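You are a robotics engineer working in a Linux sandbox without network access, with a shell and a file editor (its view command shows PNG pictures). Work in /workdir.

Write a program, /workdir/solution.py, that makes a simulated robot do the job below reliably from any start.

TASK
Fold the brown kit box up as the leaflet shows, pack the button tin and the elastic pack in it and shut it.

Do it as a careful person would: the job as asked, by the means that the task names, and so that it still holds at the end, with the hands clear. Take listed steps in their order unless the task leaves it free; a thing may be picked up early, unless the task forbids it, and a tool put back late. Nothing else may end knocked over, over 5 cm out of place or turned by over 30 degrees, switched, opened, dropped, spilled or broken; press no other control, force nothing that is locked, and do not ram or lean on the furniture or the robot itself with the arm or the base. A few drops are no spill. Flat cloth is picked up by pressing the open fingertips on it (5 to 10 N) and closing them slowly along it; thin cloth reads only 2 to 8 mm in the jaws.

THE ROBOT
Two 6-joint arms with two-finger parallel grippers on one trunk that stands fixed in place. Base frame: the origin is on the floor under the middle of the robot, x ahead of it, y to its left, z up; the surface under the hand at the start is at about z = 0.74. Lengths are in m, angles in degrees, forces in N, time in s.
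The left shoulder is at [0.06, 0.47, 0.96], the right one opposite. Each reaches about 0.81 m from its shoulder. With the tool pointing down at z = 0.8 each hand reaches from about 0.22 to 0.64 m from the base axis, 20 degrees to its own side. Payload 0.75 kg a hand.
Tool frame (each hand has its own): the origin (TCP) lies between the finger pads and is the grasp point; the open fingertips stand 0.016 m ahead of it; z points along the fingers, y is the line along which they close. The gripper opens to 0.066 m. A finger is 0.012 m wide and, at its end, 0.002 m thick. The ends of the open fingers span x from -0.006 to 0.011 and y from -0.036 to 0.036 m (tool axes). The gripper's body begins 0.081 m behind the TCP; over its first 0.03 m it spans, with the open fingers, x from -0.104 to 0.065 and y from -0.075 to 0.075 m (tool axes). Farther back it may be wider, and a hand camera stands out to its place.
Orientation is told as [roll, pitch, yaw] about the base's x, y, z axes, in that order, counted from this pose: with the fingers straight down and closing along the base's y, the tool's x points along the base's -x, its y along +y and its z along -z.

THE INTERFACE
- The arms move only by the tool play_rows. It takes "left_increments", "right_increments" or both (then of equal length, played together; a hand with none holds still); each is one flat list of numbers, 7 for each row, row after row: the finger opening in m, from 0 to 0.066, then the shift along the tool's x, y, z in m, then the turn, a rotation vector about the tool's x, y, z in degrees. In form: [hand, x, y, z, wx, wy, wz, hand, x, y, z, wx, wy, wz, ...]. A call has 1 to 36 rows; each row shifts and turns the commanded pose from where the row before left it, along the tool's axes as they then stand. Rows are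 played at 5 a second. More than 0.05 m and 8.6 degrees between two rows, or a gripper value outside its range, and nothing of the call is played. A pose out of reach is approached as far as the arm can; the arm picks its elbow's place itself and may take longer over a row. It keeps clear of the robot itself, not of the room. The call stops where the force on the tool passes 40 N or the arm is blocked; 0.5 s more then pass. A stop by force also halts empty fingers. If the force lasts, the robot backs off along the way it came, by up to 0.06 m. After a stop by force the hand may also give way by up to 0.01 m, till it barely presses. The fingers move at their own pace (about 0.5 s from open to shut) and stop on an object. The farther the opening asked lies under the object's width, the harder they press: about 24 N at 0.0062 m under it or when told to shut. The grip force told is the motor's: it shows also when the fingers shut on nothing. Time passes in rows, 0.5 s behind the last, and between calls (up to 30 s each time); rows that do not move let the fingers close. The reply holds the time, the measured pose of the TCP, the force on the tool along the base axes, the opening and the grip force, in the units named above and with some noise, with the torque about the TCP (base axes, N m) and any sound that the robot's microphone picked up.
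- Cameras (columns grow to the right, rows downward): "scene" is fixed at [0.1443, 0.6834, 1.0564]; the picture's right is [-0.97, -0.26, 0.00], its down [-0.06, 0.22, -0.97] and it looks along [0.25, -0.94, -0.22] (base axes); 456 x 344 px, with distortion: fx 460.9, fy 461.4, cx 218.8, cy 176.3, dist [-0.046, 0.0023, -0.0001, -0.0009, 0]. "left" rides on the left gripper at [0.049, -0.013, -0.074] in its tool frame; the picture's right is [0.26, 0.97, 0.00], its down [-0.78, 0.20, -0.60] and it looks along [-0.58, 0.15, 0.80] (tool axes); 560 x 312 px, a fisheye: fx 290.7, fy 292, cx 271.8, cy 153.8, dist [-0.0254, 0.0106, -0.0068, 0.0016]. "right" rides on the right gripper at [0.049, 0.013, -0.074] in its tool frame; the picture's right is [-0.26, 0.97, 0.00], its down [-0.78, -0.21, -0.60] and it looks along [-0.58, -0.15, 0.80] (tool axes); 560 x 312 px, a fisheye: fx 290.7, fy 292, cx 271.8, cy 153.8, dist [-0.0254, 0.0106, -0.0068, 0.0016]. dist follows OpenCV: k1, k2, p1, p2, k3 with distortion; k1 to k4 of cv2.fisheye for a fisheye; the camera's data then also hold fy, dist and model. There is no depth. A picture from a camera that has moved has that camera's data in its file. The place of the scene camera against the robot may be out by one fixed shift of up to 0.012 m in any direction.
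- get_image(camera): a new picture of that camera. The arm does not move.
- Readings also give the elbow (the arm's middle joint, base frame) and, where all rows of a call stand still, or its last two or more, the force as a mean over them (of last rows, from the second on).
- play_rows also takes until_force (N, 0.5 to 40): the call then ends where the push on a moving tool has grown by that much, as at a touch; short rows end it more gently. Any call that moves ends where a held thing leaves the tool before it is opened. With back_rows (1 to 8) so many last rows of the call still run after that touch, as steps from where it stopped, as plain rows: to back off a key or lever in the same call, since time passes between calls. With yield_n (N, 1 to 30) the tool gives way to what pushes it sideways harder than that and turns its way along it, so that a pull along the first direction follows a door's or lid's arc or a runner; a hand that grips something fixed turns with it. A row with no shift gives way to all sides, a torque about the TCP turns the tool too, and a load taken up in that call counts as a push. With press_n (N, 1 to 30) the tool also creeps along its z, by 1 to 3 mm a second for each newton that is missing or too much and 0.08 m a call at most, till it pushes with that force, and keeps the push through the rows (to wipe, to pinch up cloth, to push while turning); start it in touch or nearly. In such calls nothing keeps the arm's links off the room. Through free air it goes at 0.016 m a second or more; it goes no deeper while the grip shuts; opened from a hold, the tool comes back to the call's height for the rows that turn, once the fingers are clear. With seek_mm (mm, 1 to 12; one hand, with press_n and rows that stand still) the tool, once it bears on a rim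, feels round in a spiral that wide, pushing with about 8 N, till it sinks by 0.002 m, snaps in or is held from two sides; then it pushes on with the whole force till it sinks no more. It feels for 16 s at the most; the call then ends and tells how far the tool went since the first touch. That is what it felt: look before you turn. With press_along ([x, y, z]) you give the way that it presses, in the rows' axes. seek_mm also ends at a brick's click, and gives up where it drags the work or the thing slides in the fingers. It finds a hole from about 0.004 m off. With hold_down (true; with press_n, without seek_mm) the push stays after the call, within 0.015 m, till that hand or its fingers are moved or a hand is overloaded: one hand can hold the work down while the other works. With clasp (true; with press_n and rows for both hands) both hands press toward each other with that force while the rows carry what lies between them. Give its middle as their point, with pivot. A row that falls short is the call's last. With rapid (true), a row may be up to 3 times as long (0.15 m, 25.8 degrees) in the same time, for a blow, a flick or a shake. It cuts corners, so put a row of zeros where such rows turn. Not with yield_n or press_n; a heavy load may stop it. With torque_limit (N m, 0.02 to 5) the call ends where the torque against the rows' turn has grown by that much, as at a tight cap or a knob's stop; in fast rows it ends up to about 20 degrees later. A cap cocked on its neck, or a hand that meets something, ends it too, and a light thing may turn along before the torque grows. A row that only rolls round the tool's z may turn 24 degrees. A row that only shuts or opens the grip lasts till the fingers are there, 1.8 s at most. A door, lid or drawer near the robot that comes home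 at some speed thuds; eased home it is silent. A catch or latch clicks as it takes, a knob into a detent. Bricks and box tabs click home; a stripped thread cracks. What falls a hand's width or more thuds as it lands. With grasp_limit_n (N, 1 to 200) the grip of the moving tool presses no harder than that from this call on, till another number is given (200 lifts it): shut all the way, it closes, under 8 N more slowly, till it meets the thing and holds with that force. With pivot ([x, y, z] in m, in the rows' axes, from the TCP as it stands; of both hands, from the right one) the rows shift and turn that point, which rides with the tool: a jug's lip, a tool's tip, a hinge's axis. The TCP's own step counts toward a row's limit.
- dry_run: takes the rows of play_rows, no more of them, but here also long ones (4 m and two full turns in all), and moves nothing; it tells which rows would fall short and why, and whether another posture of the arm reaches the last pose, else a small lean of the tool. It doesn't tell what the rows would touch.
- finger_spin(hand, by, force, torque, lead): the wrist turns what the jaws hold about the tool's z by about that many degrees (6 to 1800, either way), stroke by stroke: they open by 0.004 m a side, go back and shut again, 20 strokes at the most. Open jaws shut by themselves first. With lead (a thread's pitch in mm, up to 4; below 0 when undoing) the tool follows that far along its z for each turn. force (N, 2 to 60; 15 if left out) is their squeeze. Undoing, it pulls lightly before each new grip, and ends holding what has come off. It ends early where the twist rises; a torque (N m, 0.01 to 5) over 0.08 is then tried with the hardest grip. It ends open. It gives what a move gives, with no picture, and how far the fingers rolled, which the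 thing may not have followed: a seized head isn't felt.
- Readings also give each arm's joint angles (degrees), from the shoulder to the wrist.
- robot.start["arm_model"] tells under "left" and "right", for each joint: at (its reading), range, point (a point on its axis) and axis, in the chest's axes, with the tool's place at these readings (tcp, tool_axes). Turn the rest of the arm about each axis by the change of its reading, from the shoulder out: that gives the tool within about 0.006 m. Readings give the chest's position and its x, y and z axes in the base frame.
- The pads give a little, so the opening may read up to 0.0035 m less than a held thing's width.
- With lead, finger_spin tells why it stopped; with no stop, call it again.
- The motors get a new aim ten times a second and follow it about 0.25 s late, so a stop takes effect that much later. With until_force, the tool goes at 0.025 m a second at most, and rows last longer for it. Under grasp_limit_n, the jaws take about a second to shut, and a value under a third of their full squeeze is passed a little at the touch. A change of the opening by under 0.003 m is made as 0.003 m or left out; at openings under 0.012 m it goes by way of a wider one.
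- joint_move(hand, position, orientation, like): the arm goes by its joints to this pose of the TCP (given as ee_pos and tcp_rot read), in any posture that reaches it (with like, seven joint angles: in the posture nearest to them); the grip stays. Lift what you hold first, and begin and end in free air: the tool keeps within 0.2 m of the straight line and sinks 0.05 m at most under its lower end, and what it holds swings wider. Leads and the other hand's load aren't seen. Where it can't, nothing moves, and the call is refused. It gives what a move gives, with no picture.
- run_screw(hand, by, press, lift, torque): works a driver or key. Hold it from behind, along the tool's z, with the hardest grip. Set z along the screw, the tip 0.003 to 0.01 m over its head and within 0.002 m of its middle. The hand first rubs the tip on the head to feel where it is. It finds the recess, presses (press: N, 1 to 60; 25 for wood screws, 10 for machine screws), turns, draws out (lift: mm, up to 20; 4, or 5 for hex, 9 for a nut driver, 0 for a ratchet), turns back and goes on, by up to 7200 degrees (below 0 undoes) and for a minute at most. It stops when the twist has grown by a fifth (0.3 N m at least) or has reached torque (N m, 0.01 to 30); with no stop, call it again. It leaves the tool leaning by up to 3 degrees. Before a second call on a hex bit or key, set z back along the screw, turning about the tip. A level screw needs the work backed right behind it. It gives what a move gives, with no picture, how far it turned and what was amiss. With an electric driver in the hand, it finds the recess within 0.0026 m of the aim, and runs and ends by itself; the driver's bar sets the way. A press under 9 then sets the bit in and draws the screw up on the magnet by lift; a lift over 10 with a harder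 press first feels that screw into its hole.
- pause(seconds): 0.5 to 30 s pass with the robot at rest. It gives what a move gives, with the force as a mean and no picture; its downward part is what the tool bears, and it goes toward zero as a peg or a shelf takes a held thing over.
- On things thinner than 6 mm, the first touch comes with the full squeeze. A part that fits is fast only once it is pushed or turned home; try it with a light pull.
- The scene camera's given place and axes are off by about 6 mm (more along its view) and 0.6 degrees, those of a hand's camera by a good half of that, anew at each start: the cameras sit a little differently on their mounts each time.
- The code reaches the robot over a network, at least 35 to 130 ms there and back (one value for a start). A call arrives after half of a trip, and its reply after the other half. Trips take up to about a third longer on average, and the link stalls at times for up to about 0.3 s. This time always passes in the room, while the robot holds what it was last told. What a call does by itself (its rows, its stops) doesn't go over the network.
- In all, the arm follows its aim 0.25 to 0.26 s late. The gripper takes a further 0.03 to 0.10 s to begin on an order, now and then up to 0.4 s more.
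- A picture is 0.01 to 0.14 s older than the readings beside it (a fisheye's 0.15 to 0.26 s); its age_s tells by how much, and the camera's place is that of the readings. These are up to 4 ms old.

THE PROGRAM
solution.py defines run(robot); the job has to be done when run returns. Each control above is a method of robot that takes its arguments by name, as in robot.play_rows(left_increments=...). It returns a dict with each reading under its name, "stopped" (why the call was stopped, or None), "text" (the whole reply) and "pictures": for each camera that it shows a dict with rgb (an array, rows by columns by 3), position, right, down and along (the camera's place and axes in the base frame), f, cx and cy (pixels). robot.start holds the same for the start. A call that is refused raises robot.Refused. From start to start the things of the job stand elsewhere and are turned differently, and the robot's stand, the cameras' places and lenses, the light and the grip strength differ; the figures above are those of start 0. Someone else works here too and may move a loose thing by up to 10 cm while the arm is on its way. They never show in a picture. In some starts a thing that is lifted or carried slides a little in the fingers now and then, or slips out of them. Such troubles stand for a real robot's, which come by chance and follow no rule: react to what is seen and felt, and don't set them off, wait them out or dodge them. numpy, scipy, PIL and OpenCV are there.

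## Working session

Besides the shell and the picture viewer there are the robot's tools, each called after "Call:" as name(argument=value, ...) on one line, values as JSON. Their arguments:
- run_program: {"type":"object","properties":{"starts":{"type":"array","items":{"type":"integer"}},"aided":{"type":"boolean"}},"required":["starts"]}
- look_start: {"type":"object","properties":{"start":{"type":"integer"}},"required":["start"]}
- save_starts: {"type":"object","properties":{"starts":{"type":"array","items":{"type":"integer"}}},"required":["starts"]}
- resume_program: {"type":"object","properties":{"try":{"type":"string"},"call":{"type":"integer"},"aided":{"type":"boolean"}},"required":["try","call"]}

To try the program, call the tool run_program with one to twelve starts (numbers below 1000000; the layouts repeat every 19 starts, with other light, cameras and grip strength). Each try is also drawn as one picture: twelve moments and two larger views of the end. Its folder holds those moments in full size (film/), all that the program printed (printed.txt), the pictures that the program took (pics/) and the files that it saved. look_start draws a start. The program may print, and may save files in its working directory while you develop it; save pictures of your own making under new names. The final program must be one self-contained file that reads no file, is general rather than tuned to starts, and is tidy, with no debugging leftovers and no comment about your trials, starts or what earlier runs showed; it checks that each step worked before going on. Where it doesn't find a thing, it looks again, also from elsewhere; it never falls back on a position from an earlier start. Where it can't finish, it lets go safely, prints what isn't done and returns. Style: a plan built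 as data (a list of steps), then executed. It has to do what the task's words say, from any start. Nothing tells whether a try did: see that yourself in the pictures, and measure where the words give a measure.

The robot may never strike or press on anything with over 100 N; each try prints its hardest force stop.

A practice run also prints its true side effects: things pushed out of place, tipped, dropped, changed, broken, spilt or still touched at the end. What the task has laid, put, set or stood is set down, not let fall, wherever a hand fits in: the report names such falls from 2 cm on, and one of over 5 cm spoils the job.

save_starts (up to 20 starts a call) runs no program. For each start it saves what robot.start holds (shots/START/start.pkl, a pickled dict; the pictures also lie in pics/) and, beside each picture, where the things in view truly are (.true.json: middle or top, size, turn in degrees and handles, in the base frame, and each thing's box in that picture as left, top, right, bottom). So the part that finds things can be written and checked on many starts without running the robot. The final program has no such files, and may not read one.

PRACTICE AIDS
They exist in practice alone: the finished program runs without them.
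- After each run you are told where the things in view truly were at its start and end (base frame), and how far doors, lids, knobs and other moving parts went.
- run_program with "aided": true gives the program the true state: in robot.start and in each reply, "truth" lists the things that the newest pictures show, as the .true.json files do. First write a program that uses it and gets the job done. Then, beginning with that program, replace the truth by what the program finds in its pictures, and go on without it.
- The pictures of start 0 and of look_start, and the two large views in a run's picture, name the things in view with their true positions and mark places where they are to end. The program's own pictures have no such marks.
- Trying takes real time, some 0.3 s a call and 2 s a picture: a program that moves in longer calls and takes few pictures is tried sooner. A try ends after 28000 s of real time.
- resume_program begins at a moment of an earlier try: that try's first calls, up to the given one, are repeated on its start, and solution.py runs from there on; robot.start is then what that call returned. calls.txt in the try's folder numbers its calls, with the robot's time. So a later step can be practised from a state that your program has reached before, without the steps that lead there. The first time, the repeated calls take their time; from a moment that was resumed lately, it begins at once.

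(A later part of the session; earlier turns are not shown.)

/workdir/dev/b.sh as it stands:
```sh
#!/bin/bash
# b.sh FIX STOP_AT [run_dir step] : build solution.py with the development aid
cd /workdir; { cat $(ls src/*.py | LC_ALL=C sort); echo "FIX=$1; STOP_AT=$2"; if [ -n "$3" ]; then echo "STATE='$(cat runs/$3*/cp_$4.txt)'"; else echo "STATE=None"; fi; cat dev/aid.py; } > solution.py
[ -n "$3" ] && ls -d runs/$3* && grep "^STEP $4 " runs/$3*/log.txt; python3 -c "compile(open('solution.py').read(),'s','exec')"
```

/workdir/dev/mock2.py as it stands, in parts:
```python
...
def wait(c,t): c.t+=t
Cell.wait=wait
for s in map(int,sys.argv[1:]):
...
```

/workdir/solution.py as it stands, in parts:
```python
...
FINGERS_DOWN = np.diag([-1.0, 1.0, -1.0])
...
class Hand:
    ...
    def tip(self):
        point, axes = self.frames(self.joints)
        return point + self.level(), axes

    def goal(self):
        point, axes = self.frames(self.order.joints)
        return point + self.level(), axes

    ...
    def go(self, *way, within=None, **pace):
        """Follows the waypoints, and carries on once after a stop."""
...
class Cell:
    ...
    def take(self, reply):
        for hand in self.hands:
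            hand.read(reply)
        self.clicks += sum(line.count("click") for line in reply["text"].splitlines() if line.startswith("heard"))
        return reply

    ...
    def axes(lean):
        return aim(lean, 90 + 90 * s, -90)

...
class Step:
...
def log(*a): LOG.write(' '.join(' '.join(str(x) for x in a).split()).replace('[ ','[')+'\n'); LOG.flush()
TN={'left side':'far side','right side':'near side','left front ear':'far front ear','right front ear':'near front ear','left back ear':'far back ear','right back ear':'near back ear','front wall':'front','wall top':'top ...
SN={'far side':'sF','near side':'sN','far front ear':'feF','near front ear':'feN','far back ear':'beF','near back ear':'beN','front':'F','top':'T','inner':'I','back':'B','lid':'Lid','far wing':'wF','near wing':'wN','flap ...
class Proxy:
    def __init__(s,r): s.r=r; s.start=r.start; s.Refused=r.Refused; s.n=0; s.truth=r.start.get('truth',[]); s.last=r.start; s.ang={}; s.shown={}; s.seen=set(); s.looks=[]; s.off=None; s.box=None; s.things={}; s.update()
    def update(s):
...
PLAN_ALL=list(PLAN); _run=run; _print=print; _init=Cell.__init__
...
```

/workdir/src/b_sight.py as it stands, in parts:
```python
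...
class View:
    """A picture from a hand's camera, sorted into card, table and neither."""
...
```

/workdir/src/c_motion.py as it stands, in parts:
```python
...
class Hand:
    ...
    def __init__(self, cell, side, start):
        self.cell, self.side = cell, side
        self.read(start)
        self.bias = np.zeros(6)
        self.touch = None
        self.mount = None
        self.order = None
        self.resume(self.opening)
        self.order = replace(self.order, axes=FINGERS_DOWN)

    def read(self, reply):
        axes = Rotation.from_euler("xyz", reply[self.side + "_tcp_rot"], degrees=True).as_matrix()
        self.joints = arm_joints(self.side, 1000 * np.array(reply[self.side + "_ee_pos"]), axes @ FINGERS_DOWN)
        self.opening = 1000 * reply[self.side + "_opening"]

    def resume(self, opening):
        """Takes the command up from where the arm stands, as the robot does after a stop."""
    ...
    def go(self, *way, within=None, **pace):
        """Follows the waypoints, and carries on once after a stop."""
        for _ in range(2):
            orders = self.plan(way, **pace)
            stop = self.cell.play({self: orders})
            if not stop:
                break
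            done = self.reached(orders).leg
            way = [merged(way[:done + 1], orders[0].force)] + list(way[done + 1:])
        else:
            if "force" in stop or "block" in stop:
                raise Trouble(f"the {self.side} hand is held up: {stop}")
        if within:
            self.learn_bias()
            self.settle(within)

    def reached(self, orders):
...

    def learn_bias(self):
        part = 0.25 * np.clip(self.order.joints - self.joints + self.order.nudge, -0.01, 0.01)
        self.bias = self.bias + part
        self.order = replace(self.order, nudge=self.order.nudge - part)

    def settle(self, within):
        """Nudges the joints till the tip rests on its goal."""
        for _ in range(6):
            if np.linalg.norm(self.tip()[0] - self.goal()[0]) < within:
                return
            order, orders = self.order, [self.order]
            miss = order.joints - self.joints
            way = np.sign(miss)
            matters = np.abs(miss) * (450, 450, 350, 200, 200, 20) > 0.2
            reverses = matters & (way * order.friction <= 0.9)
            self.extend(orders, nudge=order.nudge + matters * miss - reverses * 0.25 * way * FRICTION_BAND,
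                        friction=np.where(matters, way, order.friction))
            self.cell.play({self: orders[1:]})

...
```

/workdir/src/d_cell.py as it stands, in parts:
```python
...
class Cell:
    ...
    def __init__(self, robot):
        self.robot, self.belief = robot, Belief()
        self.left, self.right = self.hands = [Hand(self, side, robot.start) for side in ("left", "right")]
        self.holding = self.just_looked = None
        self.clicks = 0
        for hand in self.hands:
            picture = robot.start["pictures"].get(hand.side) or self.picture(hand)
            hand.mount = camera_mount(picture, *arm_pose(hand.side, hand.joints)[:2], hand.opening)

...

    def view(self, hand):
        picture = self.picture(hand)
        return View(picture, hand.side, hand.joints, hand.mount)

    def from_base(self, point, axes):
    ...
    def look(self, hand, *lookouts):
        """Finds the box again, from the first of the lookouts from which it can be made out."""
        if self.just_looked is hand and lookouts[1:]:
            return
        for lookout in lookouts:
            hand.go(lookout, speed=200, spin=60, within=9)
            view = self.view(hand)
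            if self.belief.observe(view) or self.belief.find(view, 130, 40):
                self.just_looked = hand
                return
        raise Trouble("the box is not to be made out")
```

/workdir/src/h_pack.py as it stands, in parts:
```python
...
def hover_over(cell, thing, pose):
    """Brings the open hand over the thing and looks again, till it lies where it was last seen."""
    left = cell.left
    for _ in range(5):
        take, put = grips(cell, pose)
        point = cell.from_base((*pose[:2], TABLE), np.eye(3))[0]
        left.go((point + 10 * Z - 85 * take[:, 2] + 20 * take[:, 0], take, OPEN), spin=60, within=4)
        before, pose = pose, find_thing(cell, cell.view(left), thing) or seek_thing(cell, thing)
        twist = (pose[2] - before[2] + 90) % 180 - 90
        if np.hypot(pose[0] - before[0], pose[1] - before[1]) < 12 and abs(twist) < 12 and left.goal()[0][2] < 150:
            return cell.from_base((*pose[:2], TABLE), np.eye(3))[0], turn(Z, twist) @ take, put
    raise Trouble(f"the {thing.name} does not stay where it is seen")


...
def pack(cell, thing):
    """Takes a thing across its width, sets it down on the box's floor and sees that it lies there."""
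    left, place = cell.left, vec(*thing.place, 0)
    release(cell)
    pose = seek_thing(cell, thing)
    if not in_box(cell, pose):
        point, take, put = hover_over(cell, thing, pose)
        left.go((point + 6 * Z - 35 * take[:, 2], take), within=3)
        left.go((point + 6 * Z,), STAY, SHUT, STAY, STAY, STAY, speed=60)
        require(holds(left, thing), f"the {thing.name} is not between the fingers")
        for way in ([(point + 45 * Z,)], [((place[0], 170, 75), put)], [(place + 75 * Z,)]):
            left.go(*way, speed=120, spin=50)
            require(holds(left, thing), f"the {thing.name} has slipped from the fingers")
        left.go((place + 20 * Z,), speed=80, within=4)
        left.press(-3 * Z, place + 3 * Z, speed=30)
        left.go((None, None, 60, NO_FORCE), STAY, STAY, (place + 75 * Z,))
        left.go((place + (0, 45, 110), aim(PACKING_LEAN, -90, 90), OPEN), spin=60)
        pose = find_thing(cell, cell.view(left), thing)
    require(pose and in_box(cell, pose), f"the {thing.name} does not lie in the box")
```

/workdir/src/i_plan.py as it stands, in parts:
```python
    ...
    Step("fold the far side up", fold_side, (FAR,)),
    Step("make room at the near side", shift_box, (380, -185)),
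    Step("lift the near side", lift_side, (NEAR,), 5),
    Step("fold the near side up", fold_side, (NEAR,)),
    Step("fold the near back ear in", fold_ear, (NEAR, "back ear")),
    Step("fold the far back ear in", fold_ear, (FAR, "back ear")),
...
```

```bash
cd /workdir; cat $(ls -d runs/* | tail -1)/log.txt | cut -c1-170
```

```text
STEP 0 find the blank call 0 t 0
TEXT right joints allow a turn about the tool's z of: [130.0, -220.0]
survey:925 r [-29 -50 228] e [1 0 -2] f [6 8 1] g65.9 box 377 -120 -19 but[428 218 755 29 0] ela[393 294 755 20 0]
TEXT taken
LOOK 0 r ok 139 142 err [2.2 -9.6 -0.4]
TEXT left joints allow a turn about the tool's z of: [220.0, -130.0]
survey:935 l [-169 301 199] e [0 0 -1] f [2 0 4] g65.9
survey:936 r [-22 -49 128] e [1 1 -2] f [1 1 3] g65.9
LOOK 1 r ok 115 118 err [6.6 -7.9 -1. ]
survey:937 r [-54 -64 128] e [1 0 -2] f [4 6 -2] g65.9
LOOK 2 r ok 118 121 err [6.7 -8.9 -0.5]
survey:940 l [-72 46 152] e [1 -1 2] f [-6 12 -1] g65.9
LOOK 3 l ok 144 176 err [6.7 -4.4 -0.5]
survey:941 l [-48 9 131] e [1 0 1] f [-5 11 0] g65.9
LOOK 4 l ok 146 154 err [6.2 -4.7 -0.4]
off [6.2 -4.7 -0.4] L [-0.5 0.1 -0.2 0.4 -2.8 -0.2] R [0.3 0.2 0. -3.6 -0.3 -0.1]
STEP 1 lift the far side call 18 t 20
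look_from_ba:861 r [1 -229 168] e [1 1 -2] f [-5 -4 -2] g65.9
LOOK 5 r ok 188 249 err [0.3 -0.3 0.1]
pinch_ear:958 r [119 -102 82] e [1 3 2] f [-10 -4 1] g61.9
pinch_ear:959 r [119 -105 10] e [1 0 0] f [2 2 4] g61.9
pinch_ear:960 r [119 -106 1] e [0 -1 -1] f [1 1 16] g61.9
pinch_ear:961 r [118 -107 0] e [0 -2 -2] f [0 -2 7] g42.2 box 375 -120 -19
pinch_ear:965 r [118 -107 0] e [0 0 -1] f [-2 0 5] g42.2
carry:916 r [133 -134 0] e [1 2 0] f [0 2 2] g42.2 box 339 -186 1
tilt_side:977 r [117 -103 20] e [4 2 0] f [3 1 4] g42.2 box 346 -182 0 sF=50 beF=-3
tilt_side:979 r [102 -104 44] e [4 1 -1] f [4 3 -9] g46.2 sF=22 beF=1
press_floor:875 l [0 53 16] e [0 -2 1] f [-6 11 4] g0.0
press_floor:876 l [-1 53 6] e [-1 -2 3] f [-2 2 22] g0.0
press_floor:878 l [-2 56 2] e [-2 1 0] f [7 -12 15] g0.0 box 343 -181 0
look_from_ba:860 r [101 -104 85] e [3 1 0] f [4 6 -5] g46.2
look_from_ba:861 r [2 -229 170] e [2 1 0] f [5 2 -3] g65.9
LOOK 6 r ok 204 225 err [-2. 0. -0.8] sF 17/22~2
STEP 2 fold the far side up call 48 t 56
fold_side:1013 r [131 -18 10] e [2 2 3] f [-7 -4 5] g46.0 sF=20
fold_side:1018 r [44 -20 26] e [1 0 3] f [8 0 15] g46.4 box 341 -180 -1 sF=142 feF=-15 beF=-15
wait sF=148 feF=-33 beF=-33
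fold_side:1021 r [92 -18 68] e [0 2 -2] f [-1 -1 -6] g46.0 sF=88 feF=-15 beF=-15
look_from_ba:860 r [91 -18 84] e [0 2 -1] f [-1 -1 -6] g46.0
look_from_ba:861 r [0 -230 168] e [0 0 -2] f [8 2 -2] g65.9
LOOK 7 r ok 206 232 err [-1. -0.6 -0.6]
STEP 3 make room at the near side call 60 t 80
release:902 l [-3 48 5] e [-2 -1 3] f [2 -5 -1] g0.0
release:906 l [-3 99 77] e [-1 0 -5] f [6 -11 -4] g0.0
grip_side:1031 r [97 -46 33] e [0 4 1] f [1 -1 6] g1.9
carry:916 r [131 -41 34] e [-3 1 1] f [-8 -3 2] g1.9 box 373 -180 0
shift_box:1039 r [95 -44 84] e [0 0 -1] f [0 0 -6] g29.8
look_from_ba:860 r [95 -44 85] e [0 1 0] f [1 0 -5] g29.8
look_from_ba:861 r [2 -231 170] e [2 -1 0] f [8 3 -1] g65.7
LOOK 8 r ok 238 245 err [-1.8 -0.3 -1. ]
STEP 4 lift the near side call 74 t 96
pinch_ear:958 r [-117 -107 78] e [1 -2 -2] f [2 0 4] g61.7
pinch_ear:959 r [-118 -107 8] e [0 -2 -2] f [0 1 3] g61.7
pinch_ear:960 r [-118 -107 1] e [1 -2 -1] f [-3 -2 17] g61.7
pinch_ear:961 r [-116 -105 0] e [2 0 -2] f [-5 -4 7] g42.2 box 378 -179 0
pinch_ear:965 r [-112 -102 1] e [4 3 1] f [-4 -3 2] g42.2 box 383 -176 0
tilt_side:977 r [-100 -98 26] e [5 3 5] f [-8 -2 5] g42.2 box 387 -171 1 tilt 2 sN=47
tilt_side:979 r [-85 -99 49] e [4 3 3] f [-2 0 -6] g46.2 box 385 -171 1 sN=19
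press_floor:875 l [1 55 17] e [1 0 2] f [-6 11 4] g0.0
press_floor:876 l [-1 56 2] e [-1 1 -1] f [6 -8 17] g0.0
press_floor:878 l [-1 56 2] e [-1 1 0] f [1 -2 19] g0.0
look_from_ba:860 r [-87 -101 88] e [3 1 3] f [8 4 -5] g46.2
look_from_ba:861 r [2 -228 171] e [2 2 1] f [8 3 0] g65.9
LOOK 9 r ok 224 242 err [-3. -2.1 -0.8]
STEP 5 fold the near side up call 98 t 128
fold_side:1013 r [-124 -14 11] e [5 6 4] f [-2 -2 4] g46.0
fold_side:1018 r [-38 -14 27] e [4 6 5] f [-12 -3 14] g47.0 sN=146 feN=-25 beN=-25
wait sN=148 feN=-35 beN=-35
fold_side:1021 r [-88 -16 75] e [3 4 5] f [1 -1 -7] g46.0 sN=88 feN=-17 beN=-17
look_from_ba:860 r [-91 -17 90] e [1 3 5] f [-1 0 -5] g46.0
look_from_ba:861 r [1 -229 174] e [1 1 4] f [-8 -2 -1] g65.9
LOOK 10 r ok 236 251 err [-2.1 -2.2 -0.6] beN -10/-17~8
END t 153 sN=88 F=0 feN=-17 T=0 B=0 I=-0 beN=-17 sF=87 feF=-15 beF=-15 Lid=-0 wN=0 wF=0 Fl=0
```

```bash
cd /workdir; cat dev/t_lay.py | cut -c1-250; (cd dev; python3 t_lay.py 2>&1 | tail -20 | cut -c1-200)
```

```text
import sys,pickle,json,glob,numpy as np,cv2
sys.path.insert(0,'dev')
from vis import *
ims=[]
for i in range(19):
    s=pickle.load(open(f'shots/{i}/start.pkl','rb')); T={}
    for f in glob.glob(f'shots/{i}/pics/*.true.json'):
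        d=json.load(open(f))
        for t in (d if isinstance(d,list) else d['things']): T[t['name']]=t
    c=s['pictures']['scene']; res=0.003
    xs=np.arange(0.80,0.05,-res); ys=np.arange(0.55,-0.65,-res); Y,X=np.meshgrid(ys,xs); P=np.stack([X,Y,np.full_like(X,.742)],-1)
    uv=proj(c,P).astype(np.float32); im=cv2.remap(c['rgb'],uv[...,0],uv[...,1],cv2.INTER_LINEAR)[...,::-1].copy()
    px=lambda p:np.int32(np.c_[(0.55-p[:,1])/res,(0.8-p[:,0])/res])
    b=T['brown kit box']; Rb,tb=box_pose([b]); cv2.polylines(im,[px((np.array(OUT)/1000)@Rb[:2,:2].T+tb[:2])],1,(0,255,0),1)
    t=T.get('notions tray'); 
    if t:
        a=np.radians(t['yaw']); M=np.array([[np.cos(a),-np.sin(a)],[np.sin(a),np.cos(a)]]); q=np.array([[1,1],[1,-1],[-1,-1],[-1,1]])*[.065,.1]@M.T+t['centre'][:2]; cv2.polylines(im,[px(q)],1,(0,255,255),1)
    for x in (.17,.54): cv2.line(im,(0,int((.8-x)/res)),(400,int((.8-x)/res)),(0,0,255),1)
    cv2.putText(im,str(i),(5,20),0,.7,(255,255,255),2); ims.append(im)
    print(i,b['centre'][:2],(b['yaw']+360)%360-180,t and (t['centre'][:2],t['yaw'],round(q[:,1].min(),3)),[k for k in T if 'brown' not in k and k not in('button tin','elastic pack','notions tray')])
ims.append(ims[0]*0)
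cv2.imwrite('v/a.png',np.vstack([np.hstack(ims[i:i+4]) for i in range(0,20,4)]))
Traceback (most recent call last):
  File "/workdir/dev/t_lay.py", line 6, in <module>
    s=pickle.load(open(f'shots/{i}/start.pkl','rb')); T={}
                  ~~~~^^^^^^^^^^^^^^^^^^^^^^^^^^^^^
FileNotFoundError: [Errno 2] No such file or directory: 'shots/0/start.pkl'
```

```bash
cd /workdir; python3 dev/t_lay.py | tail -4 | cut -c1-200
```

```text
15 [0.329, -0.136] -21.0 None ['kit box leaflet']
16 [0.384, -0.229] 0.0 ([0.448, 0.132], 173.0, np.float64(0.025)) []
17 [0.358, -0.217] 9.0 ([0.39, 0.172], 44.0, np.float64(0.055)) []
18 [0.258, -0.14] 2.0 ([0.338, 0.244], 162.0, np.float64(0.129)) ['kit box leaflet', 'yellow t-shirt']
```

View /workdir/v/a.png

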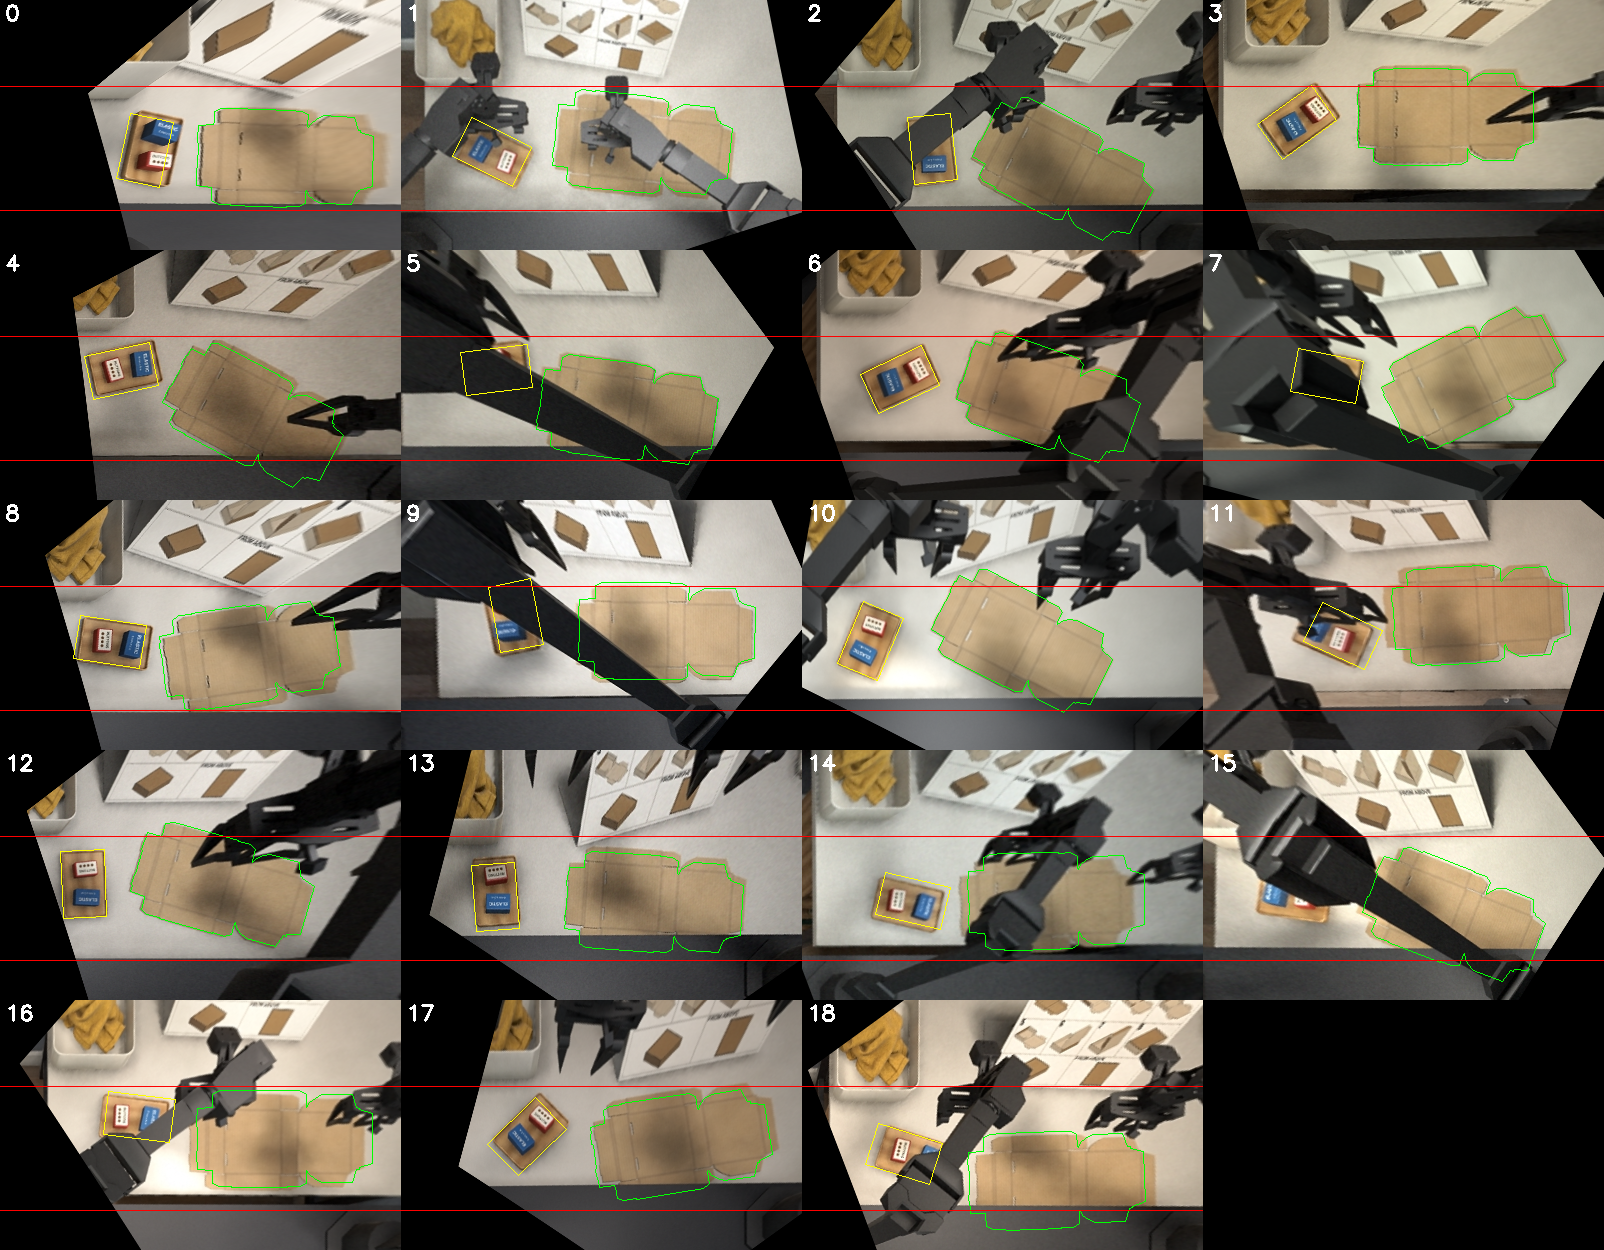

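```bash
cd /workdir; dev/b.sh 7 99 073 5; cat >> solution.py <<'E'
def anchor(h):
    o=h.order; rot=Rotation.from_matrix(o.axes@FINGERS_DOWN).as_euler('xyz',degrees=True)
    r=h.cell.take(h.cell.robot.joint_move(hand=h.side,position=list(o.tcp/1000),orientation=list(rot),like=list(h.cell.robot.last[h.side+'_joint angles'])))
    log('anchor t',r['clock'],h.tip()[0]-h.goal()[0],np.degrees(h.joints-h.order.joints),'Lf',np.array(r['left_ft_force']))
def test(c):
    h=c.right; log('bias',np.degrees(h.bias),np.degrees(h.order.nudge),c.robot.last['clock'])
    def tour():
        for p in ((-100,-20,90),(0,-230,170),(100,-20,90),(0,-230,170)): h.go((p,)); log(np.degrees(h.joints-h.order.joints))
    tour(); anchor(h); tour(); anchor(h)
    d=c.robot.dry_run(right_increments=[.06,0.3,0,0.1,0,0,0]); log({k:v for k,v in d.items() if k!='truth'})
    raise SystemExit
PLAN_ALL[5]=Step('t',test)
E
```

```text
runs/073_start6
STEP 5 fold the near side up call 98 t 128
```

Call:
resume_program(try="073_start6", call=98, aided=true)

```text
start 6: the program ran to its end; ended at 154 s after 19 calls; force stops 0; side effects: kit box is still touched; picture: runs/074_start6/film.png
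truly, at the start (base frame, m): brown kit box middle [0.377, -0.12, 0.741], turned 161.0 degrees; button tin middle [0.428, 0.218, 0.755], turned 29.0 degrees; brown kit box inside top [0.377, -0.122, 0.743], turned 161.0 degrees; elastic pack middle [0.393, 0.294, 0.755], turned 20.0 degrees; notions tray middle [0.411, 0.256, 0.746], turned 25.0 degrees; brown kit box right side middle [0.262, -0.082, 0.741], turned to 0.0 degrees (shut 90.0, open 0.0); brown kit box front wall middle [0.412, -0.015, 0.741], turned to -0.0 degrees (shut 90.0, open 0.0); brown kit box right front ear middle [0.298, 0.025, 0.741], turned to -0.0 degrees (shut 90.0, open 0.0); brown kit box wall top middle [0.421, 0.011, 0.741], turned to -0.0 degrees (shut 90.0, open 0.0); brown kit box back wall middle [0.342, -0.226, 0.741], turned to -0.0 degrees (shut 90.0, open 0.0); brown kit box inner wall middle [0.43, 0.037, 0.741], turned to -0.0 degrees (shut 90.0, open 0.0); brown kit box right back ear middle [0.227, -0.187, 0.741], turned to 0.0 degrees (shut 90.0, open 0.0); brown kit box left side middle [0.492, -0.159, 0.741], turned to 0.0 degrees (shut 90.0, open 0.0); brown kit box left front ear middle [0.528, -0.052, 0.741], turned to -0.0 degrees (shut 90.0, open 0.0); brown kit box left back ear middle [0.457, -0.264, 0.741], turned to 0.0 degrees (shut 90.0, open 0.0); brown kit box lid middle [0.308, -0.326, 0.741], turned to -0.0 degrees (shut 90.0, open 0.0)
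truly, at the end (base frame, m): brown kit box middle [0.384, -0.17, 0.741], turned -179.0 degrees; button tin middle [0.428, 0.218, 0.755], turned 29.0 degrees; brown kit box inside top [0.384, -0.172, 0.743], turned -179.0 degrees; elastic pack middle [0.393, 0.294, 0.755], turned 20.0 degrees; brown kit box front wall middle [0.383, -0.059, 0.742], turned to 0.1 degrees (shut 90.0, open 0.0); brown kit box wall top middle [0.383, -0.031, 0.742], turned to 0.0 degrees (shut 90.0, open 0.0); brown kit box inner wall middle [0.383, -0.004, 0.742], turned to -0.0 degrees (shut 90.0, open 0.0); brown kit box right side middle [0.265, -0.171, 0.75], turned to 19.1 degrees (shut 90.0, open 0.0); brown kit box right front ear middle [0.264, -0.059, 0.75], turned to 0.2 degrees (shut 90.0, open 0.0); brown kit box left side middle [0.482, -0.169, 0.766], turned to 87.3 degrees (shut 90.0, open 0.0); brown kit box left front ear middle [0.488, -0.058, 0.766], turned to -14.8 degrees (shut 90.0, open 0.0); brown kit box back wall middle [0.386, -0.281, 0.741], turned to 0.0 degrees (shut 90.0, open 0.0); brown kit box lid middle [0.387, -0.387, 0.742], turned to -0.0 degrees (shut 90.0, open 0.0); brown kit box right back ear middle [0.266, -0.282, 0.75], turned to 1.2 degrees (shut 90.0, open 0.0); brown kit box left back ear middle [0.49, -0.279, 0.766], turned to -14.7 degrees (shut 90.0, open 0.0); brown kit box lid flap middle [0.388, -0.489, 0.742], turned to 0.0 degrees (shut 90.0, open 0.0)
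truly, parts that move: brown kit box right side turns from 90 (shut) to 0 (open) degrees: 0 at the start, -0.1 to 47 on the way, 19.1 at the end; brown kit box front wall turns from 90 (shut) to 0 (open) degrees: -0 at the start, -0 to 0.5 on the way, 0.1 at the end; brown kit box right front ear turns from 90 (shut) to 0 (open) degrees: -0 at the start, -0 to 0.3 on the way, 0.2 at the end; brown kit box wall top turns from 90 (shut) to 0 (open) degrees: -0 at the start, -0 to -0 on the way, 0 at the end; brown kit box back wall turns from 90 (shut) to 0 (open) degrees: -0 at the start, -0.5 to 0.7 on the way, 0 at the end; brown kit box inner wall turns from 90 (shut) to 0 (open) degrees: -0 at the start, -0 to -0 on the way, -0 at the end; brown kit box right back ear turns from 90 (shut) to 0 (open) degrees: 0 at the start, -1 to 1.2 on the way, 1.2 at the end; brown kit box left side turns from 90 (shut) to 0 (open) degrees: 0 at the start, 0 to 148 on the way, 87.3 at the end
```

```bash
cd /workdir; cat $(ls -d runs/* | tail -1)/log.txt | cut -c1-700
```

```text
STEP 5 t call 98 t 128
bias [0.1 -0.6 0.2 -0.2 0.6 0.7] [-0. 0. -0.1 0.1 -0.1 -0.1] 127.9
TEXT right joints allow a turn about the tool's z of: [210.0, -130.0]
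tour:1714 r [-96 -21 95] e [4 -1 5] f [-4 -5 1] g65.9 box 385 -170 1 sN=19 sF=87 feF=-15 beF=-15 but[428 218 755 29 0] ela[393 294 755 20 0]
[-0.3 -0.9 0.2 -0.5 -0.2 -0. ]
tour:1714 r [1 -230 174] e [1 0 4] f [-2 1 -4] g65.9
[-0.3 -0.7 -0. 0.4 -0. -0.6]
tour:1714 r [103 -19 100] e [3 1 10] f [-9 -6 1] g65.9
[-0. -0.7 -0.7 -0.2 0.6 0.1]
tour:1714 r [2 -229 173] e [2 1 3] f [9 3 -2] g65.9
[0.1 -0.4 -0.2 -0. -0.2 -0.3]
anchor t 140.7 [-2.4 -1.6 2.8] [0.1 -0.8 0.4 -0.4 0.2 0.5] Lf [0.7 -1.5 19.9]
tour:1714 r [-101 -24 93] e [-1 -4 3] f [-4 -6 1] g65.9
[-0. -0.8 0.4 -0.4 0.8 0.6]
tour:1714 r [-4 -232 172] e [-4 -2 2] f [-1 1 -5] g65.9
[0.1 -0.6 0.3 -0.4 0.6 0.8]
tour:1714 r [99 -22 97] e [-1 -2 7] f [-10 -7 0] g65.9
[-0.1 -0.7 -0. -0.3 1. 0.8]
tour:1714 r [-2 -232 172] e [-2 -2 2] f [8 3 -1] g65.9
[0.1 -0.5 0.2 -0.5 0.6 0.6]
anchor t 153.7 [-2.7 -1.5 2.4] [0.1 -0.6 0.3 -0.5 0.5 0.6] Lf [1.9 -1.6 20.3]
{'stopped': None, 'text': 'every row is in reach', 'every row is in reach': '', 'pictures': {}}
END t 154 sN=19 F=0 feN=0 T=0 B=0 I=-0 beN=1 sF=87 feF=-15 beF=-15 Lid=-0 wN=0 wF=0 Fl=0
```

```bash
cd /workdir; python3 - <<'E'
p='src/c_motion.py'; s=open(p).read()
s=s.replace("""        self.bias = np.zeros(6)
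""","""        self.bias, self.bias_readings = np.zeros(6), 0
""")
s=s.replace("""        if within:
            self.learn_bias()
            self.settle(within)
""","""        if within:
            self.settle(within)
""")
a=s.index("    def learn_bias"); b=s.index("    def settle")
s=s[:a]+'''    def anchor(self):
        """In free air: states the commanded pose outright, as increments drift, and learns the arm's steady miss."""
        robot, order = self.cell.robot, self.order
        orientation = Rotation.from_matrix(order.axes @ FINGERS_DOWN).as_euler("xyz", degrees=True)
        try:
            self.cell.take(robot.joint_move(hand=self.side, position=list(order.tcp / 1000),
                                            orientation=list(orientation), like=self.readings))
        except robot.Refused:
            return
        self.bias_readings += 1
        part = np.clip(order.joints - self.joints + order.nudge, -0.01, 0.01) / min(self.bias_readings + 3, 10)
        self.bias = self.bias + part
        self.order = replace(order, nudge=order.nudge - part)

'''+s[b:]
s=s.replace("""        self.opening = 1000 * reply[self.side + "_opening"]
""","""        self.opening = 1000 * reply[self.side + "_opening"]
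        self.readings = list(reply[self.side + "_joint angles"])
""")
open(p,'w').write(s)
p='src/d_cell.py'; s=open(p).read()
s=s.replace("""        for hand in self.hands:
            hand.learn_bias()
""","")
s=s.replace("""    def view(self, hand):
        picture = self.picture(hand)
        return View(picture, hand.side, hand.joints, hand.mount)
""","""    def view(self, hand):
        hand.anchor()
        return View(self.picture(hand), hand.side, hand.joints, hand.mount)
""").replace("speed=200, spin=60, within=9)","speed=200, spin=60)")
open(p,'w').write(s)
p='src/h_pack.py'; s=open(p).read()
s=s.replace("speed=200, spin=60, within=9)","speed=200, spin=60)").replace("spin=60, within=4)","spin=60)")
open(p,'w').write(s)
p='src/i_plan.py'; s=open(p).read()
s=s.replace("shift_box, (380, -185))","shift_box, (392, -188))").replace("""    Step("fold the near back ear in\"""","""    Step("make room at the far side", shift_box, (374, -188)),
    Step("fold the near back ear in\"""")
open(p,'w').write(s)
E
sed -i 's/^Cell.wait=wait/Cell.wait=wait; Hand.anchor=lambda h:None/' dev/mock2.py; python3 dev/mock2.py 0 | cut -c1-250; dev/b.sh 7 99
```

```text
0 t 733 tilt_side r q4 16; fold_ear r q5 171; crease_top l low 17; pinch_wall l D 581; latch_front l D 592; fold_flap r low 16
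```

Call:
run_program(starts=[6,0,13], aided=true)

```text
start 6: the program ran to its end; ended at 514 s after 418 calls; force stops 0; side effects: none; picture: runs/075_start6/film.png
truly, at the start (base frame, m): brown kit box middle [0.377, -0.12, 0.741], turned 161.0 degrees; button tin middle [0.428, 0.218, 0.755], turned 29.0 degrees; brown kit box inside top [0.377, -0.122, 0.743], turned 161.0 degrees; elastic pack middle [0.393, 0.294, 0.755], turned 20.0 degrees; notions tray middle [0.411, 0.256, 0.746], turned 25.0 degrees; brown kit box right side middle [0.262, -0.082, 0.741], turned to 0.0 degrees (shut 90.0, open 0.0); brown kit box front wall middle [0.412, -0.015, 0.741], turned to -0.0 degrees (shut 90.0, open 0.0); brown kit box right front ear middle [0.298, 0.025, 0.741], turned to -0.0 degrees (shut 90.0, open 0.0); brown kit box wall top middle [0.421, 0.011, 0.741], turned to -0.0 degrees (shut 90.0, open 0.0); brown kit box back wall middle [0.342, -0.226, 0.741], turned to -0.0 degrees (shut 90.0, open 0.0); brown kit box inner wall middle [0.43, 0.037, 0.741], turned to -0.0 degrees (shut 90.0, open 0.0); brown kit box right back ear middle [0.227, -0.187, 0.741], turned to 0.0 degrees (shut 90.0, open 0.0); brown kit box left side middle [0.492, -0.159, 0.741], turned to 0.0 degrees (shut 90.0, open 0.0); brown kit box left front ear middle [0.528, -0.052, 0.741], turned to -0.0 degrees (shut 90.0, open 0.0); brown kit box left back ear middle [0.457, -0.264, 0.741], turned to 0.0 degrees (shut 90.0, open 0.0); brown kit box lid middle [0.308, -0.326, 0.741], turned to -0.0 degrees (shut 90.0, open 0.0)
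truly, at the end (base frame, m): brown kit box middle [0.353, -0.202, 0.741], turned -174.0 degrees; button tin middle [0.428, 0.218, 0.755], turned 29.0 degrees; brown kit box inside top [0.354, -0.203, 0.743], turned -174.0 degrees; elastic pack middle [0.393, 0.294, 0.755], turned 20.0 degrees; brown kit box lid middle [0.374, -0.418, 0.741], turned to -0.0 degrees (shut 90.0, open 0.0); brown kit box right back ear middle [0.293, -0.294, 0.766], turned to 83.1 degrees (shut 90.0, open 0.0); brown kit box back wall middle [0.364, -0.312, 0.741], turned to -0.0 degrees (shut 90.0, open 0.0); brown kit box right lid wing middle [0.264, -0.432, 0.742], turned to 0.7 degrees (shut 90.0, open 0.0); brown kit box left back ear middle [0.431, -0.279, 0.767], turned to 87.1 degrees (shut 90.0, open 0.0); brown kit box inner wall middle [0.341, -0.076, 0.785], turned to 1.5 degrees (shut 90.0, open 0.0); brown kit box lid flap middle [0.384, -0.519, 0.742], turned to 0.0 degrees (shut 90.0, open 0.0); brown kit box wall top middle [0.341, -0.069, 0.759], turned to 85.7 degrees (shut 90.0, open 0.0); brown kit box left lid wing middle [0.485, -0.411, 0.742], turned to 0.8 degrees (shut 90.0, open 0.0); brown kit box front wall middle [0.343, -0.092, 0.748], turned to 16.0 degrees (shut 90.0, open 0.0); brown kit box right side middle [0.257, -0.211, 0.766], turned to 90.0 degrees (shut 90.0, open 0.0); notions tray middle [0.411, 0.256, 0.746], turned 25.0 degrees
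truly, parts that move: brown kit box right side turns from 90 (shut) to 0 (open) degrees: 0 at the start, 0 to 153 on the way, 90 at the end; brown kit box front wall turns from 90 (shut) to 0 (open) degrees: -0 at the start, -0 to 83 on the way, 16 at the end; brown kit box right front ear turns from 90 (shut) to 0 (open) degrees: -0 at the start, -48.3 to 147.7 on the way, 82.6 at the end; brown kit box wall top turns from 90 (shut) to 0 (open) degrees: -0 at the start, -0 to 148.8 on the way, 85.7 at the end; brown kit box back wall turns from 90 (shut) to 0 (open) degrees: -0 at the start, -1.1 to 1.1 on the way, -0 at the end; brown kit box inner wall turns from 90 (shut) to 0 (open) degrees: -0 at the start, -5 to 13.9 on the way, 1.5 at the end; brown kit box right back ear turns from 90 (shut) to 0 (open) degrees: 0 at the start, -53.1 to 144.5 on the way, 83.1 at the end; brown kit box left side turns from 90 (shut) to 0 (open) degrees: 0 at the start, 0 to 147.8 on the way, 87.3 at the end
roll the front wall over the ears: the front wall is not rolled over
roll the front wall over the ears: the front wall is not rolled over
roll the front wall over the ears: the front wall is not rolled over
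Not done: roll the front wall over the ears; click the tabs home; raise the back wall; fold the near wing in; fold the far wing in; fold the flap in; draw the box within the left hand's reach; pack the button tin; pack the elastic pack; shut the lid

start 0: the program ran to its end; ended at 294 s after 215 calls; force stops 0; side effects: none; picture: runs/075_start0/film.png
truly, at the start (base frame, m): brown kit box middle [0.327, -0.231, 0.741], turned 178.0 degrees; button tin middle [0.308, 0.124, 0.755], turned -98.0 degrees; brown kit box inside top [0.327, -0.232, 0.743], turned 178.0 degrees; elastic pack middle [0.39, 0.106, 0.755], turned -107.0 degrees; brown kit box left side middle [0.448, -0.234, 0.741], turned to 0.0 degrees (shut 90.0, open 0.0); brown kit box back wall middle [0.324, -0.342, 0.741], turned to -0.0 degrees (shut 90.0, open 0.0); brown kit box front wall middle [0.33, -0.12, 0.741], turned to -0.0 degrees (shut 90.0, open 0.0); brown kit box left back ear middle [0.445, -0.345, 0.741], turned to 0.0 degrees (shut 90.0, open 0.0); brown kit box left front ear middle [0.451, -0.122, 0.741], turned to -0.0 degrees (shut 90.0, open 0.0); notions tray middle [0.349, 0.115, 0.746], turned -102.0 degrees; brown kit box wall top middle [0.331, -0.092, 0.741], turned to -0.0 degrees (shut 90.0, open 0.0); brown kit box right side middle [0.206, -0.227, 0.741], turned to 0.0 degrees (shut 90.0, open 0.0); brown kit box inner wall middle [0.332, -0.064, 0.741], turned to -0.0 degrees (shut 90.0, open 0.0); brown kit box right back ear middle [0.203, -0.338, 0.741], turned to 0.0 degrees (shut 90.0, open 0.0); brown kit box right front ear middle [0.21, -0.115, 0.741], turned to -0.0 degrees (shut 90.0, open 0.0); brown kit box lid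 middle [0.321, -0.448, 0.741], turned to 0.0 degrees (shut 90.0, open 0.0)
truly, at the end (base frame, m): brown kit box middle [0.367, -0.18, 0.741], turned -180.0 degrees; button tin middle [0.308, 0.124, 0.755], turned -98.0 degrees; brown kit box inside top [0.367, -0.181, 0.743], turned -180.0 degrees; elastic pack middle [0.39, 0.106, 0.755], turned -107.0 degrees; brown kit box lid middle [0.368, -0.397, 0.741], turned to -0.0 degrees (shut 90.0, open 0.0); brown kit box lid flap middle [0.368, -0.498, 0.742], turned to 0.0 degrees (shut 90.0, open 0.0); brown kit box inner wall middle [0.366, -0.013, 0.742], turned to -0.0 degrees (shut 90.0, open 0.0); notions tray middle [0.349, 0.115, 0.746], turned -102.0 degrees; brown kit box wall top middle [0.366, -0.04, 0.742], turned to -0.0 degrees (shut 90.0, open 0.0); brown kit box left lid wing middle [0.479, -0.399, 0.742], turned to 0.2 degrees (shut 90.0, open 0.0); brown kit box right lid wing middle [0.257, -0.401, 0.742], turned to 0.3 degrees (shut 90.0, open 0.0); brown kit box front wall middle [0.366, -0.068, 0.742], turned to 0.3 degrees (shut 90.0, open 0.0); brown kit box left front ear middle [0.473, -0.068, 0.766], turned to -18.4 degrees (shut 90.0, open 0.0); brown kit box right front ear middle [0.257, -0.071, 0.766], turned to -27.0 degrees (shut 90.0, open 0.0); brown kit box back wall middle [0.367, -0.291, 0.741], turned to 0.0 degrees (shut 90.0, open 0.0); brown kit box left back ear middle [0.471, -0.289, 0.766], turned to -13.7 degrees (shut 90.0, open 0.0)
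truly, parts that move: brown kit box left side turns from 90 (shut) to 0 (open) degrees: 0 at the start, 0 to 150.3 on the way, 88.4 at the end; brown kit box back wall turns from 90 (shut) to 0 (open) degrees: -0 at the start, -0.9 to 0.3 on the way, 0 at the end; brown kit box front wall turns from 90 (shut) to 0 (open) degrees: -0 at the start, -0 to 0.4 on the way, 0.3 at the end; brown kit box left back ear turns from 90 (shut) to 0 (open) degrees: 0 at the start, -42 to 0.1 on the way, -13.7 at the end; brown kit box left front ear turns from 90 (shut) to 0 (open) degrees: -0 at the start, -42.1 to 0.1 on the way, -18.4 at the end; brown kit box wall top turns from 90 (shut) to 0 (open) degrees: -0 at the start, -0 to -0 on the way, -0 at the end; brown kit box right side turns from 90 (shut) to 0 (open) degrees: 0 at the start, 0 to 153.3 on the way, 90.7 at the end; brown kit box inner wall turns from 90 (shut) to 0 (open) degrees: -0 at the start, -0 to -0 on the way, -0 at the end
fold the near back ear in: the right hand cannot reach [-111. -116.   12.] of the box
fold the near back ear in: the right hand cannot reach [-111. -116.   12.] of the box
fold the near back ear in: the right hand cannot reach [-111. -117.   13.] of the box
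Not done: fold the near back ear in; fold the far back ear in; fold the far front ear in; fold the near front ear in; crease the top of the front wall; raise the front wall; roll the front wall over the ears; click the tabs home; raise the back wall; fold the near wing in; fold the far wing in; fold the flap in; draw the box within the left hand's reach; pack the button tin; pack the elastic pack; shut the lid

start 13: the program ran to its end; ended at 800 s after 618 calls; force stops 0; side effects: none; picture: runs/075_start13/film.png
truly, at the start (base frame, m): brown kit box middle [0.343, -0.135, 0.741], turned 176.0 degrees; button tin middle [0.401, 0.27, 0.755], turned 98.0 degrees; brown kit box inside top [0.343, -0.137, 0.743], turned 176.0 degrees; elastic pack middle [0.317, 0.264, 0.755], turned 89.0 degrees; notions tray middle [0.359, 0.267, 0.746], turned 94.0 degrees; brown kit box front wall middle [0.351, -0.024, 0.741], turned to -0.0 degrees (shut 90.0, open 0.0); brown kit box wall top middle [0.353, 0.004, 0.741], turned to -0.0 degrees (shut 90.0, open 0.0); brown kit box right side middle [0.222, -0.126, 0.741], turned to 0.0 degrees (shut 90.0, open 0.0); brown kit box left side middle [0.464, -0.143, 0.741], turned to 0.0 degrees (shut 90.0, open 0.0); brown kit box inner wall middle [0.355, 0.031, 0.741], turned to -0.0 degrees (shut 90.0, open 0.0); brown kit box right front ear middle [0.231, -0.014, 0.741], turned to -0.0 degrees (shut 90.0, open 0.0); brown kit box back wall middle [0.335, -0.246, 0.741], turned to -0.0 degrees (shut 90.0, open 0.0); brown kit box left front ear middle [0.472, -0.031, 0.741], turned to -0.0 degrees (shut 90.0, open 0.0); brown kit box right back ear middle [0.215, -0.237, 0.741], turned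 to 0.0 degrees (shut 90.0, open 0.0); brown kit box left back ear middle [0.456, -0.254, 0.741], turned to 0.0 degrees (shut 90.0, open 0.0); kit box leaflet middle [0.644, -0.148, 0.873], turned -74.0 degrees
truly, at the end (base frame, m): brown kit box wall top middle [0.338, -0.023, 0.791], turned to 88.5 degrees (shut 90.0, open 0.0); brown kit box front wall middle [0.338, -0.02, 0.766], turned to 89.4 degrees (shut 90.0, open 0.0); brown kit box lid flap middle [0.339, -0.032, 0.775], turned to 88.2 degrees (shut 90.0, open 0.0); brown kit box back wall middle [0.345, -0.194, 0.766], turned to 87.3 degrees (shut 90.0, open 0.0); notions tray middle [0.359, 0.267, 0.746], turned 94.0 degrees; brown kit box lid middle [0.342, -0.114, 0.793], turned to 91.2 degrees (shut 90.0, open 0.0); brown kit box right lid wing middle [0.249, -0.114, 0.774], turned to 88.3 degrees (shut 90.0, open 0.0); brown kit box left side middle [0.438, -0.103, 0.766], turned to 89.4 degrees (shut 90.0, open 0.0); brown kit box right side middle [0.245, -0.111, 0.766], turned to 89.4 degrees (shut 90.0, open 0.0); kit box leaflet middle [0.644, -0.148, 0.873], turned -74.0 degrees; yellow t-shirt middle [0.659, 0.365, 0.776], its own corners (two of the hem, then the upper outer ends) [[0.655, 0.444, 0.745], [0.663, 0.372, 0.745], [0.561, 0.316, 0.745], [0.736, 0.42, 0.745]], the middle of its top edge [0.636, 0.281, 0.749], 21% lying open; laundry tray middle [0.65, 0.368, 0.777], turned 180.0 degrees
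truly, parts that move: brown kit box front wall turns from 90 (shut) to 0 (open) degrees: -0 at the start, -0.1 to 90.5 on the way, 89.4 at the end; brown kit box wall top turns from 90 (shut) to 0 (open) degrees: -0 at the start, -0 to 96.1 on the way, 88.5 at the end; brown kit box right side turns from 90 (shut) to 0 (open) degrees: 0 at the start, -0.1 to 152.7 on the way, 89.4 at the end; brown kit box left side turns from 90 (shut) to 0 (open) degrees: 0 at the start, 0 to 147.1 on the way, 89.4 at the end; brown kit box inner wall turns from 90 (shut) to 0 (open) degrees: -0 at the start, -0 to 110.1 on the way, 90.6 at the end; brown kit box right front ear turns from 90 (shut) to 0 (open) degrees: -0 at the start, -50.1 to 144.9 on the way, 89.6 at the end; brown kit box back wall turns from 90 (shut) to 0 (open) degrees: -0 at the start, -1.8 to 90.6 on the way, 87.3 at the end; brown kit box left front ear turns from 90 (shut) to 0 (open) degrees: -0 at the start, -29.3 to 147.1 on the way, 89.6 at the end
lift the near side: the ear is not between the fingers
pack the elastic pack: the elastic pack is not between the fingers
The box is folded, packed and shut.
```

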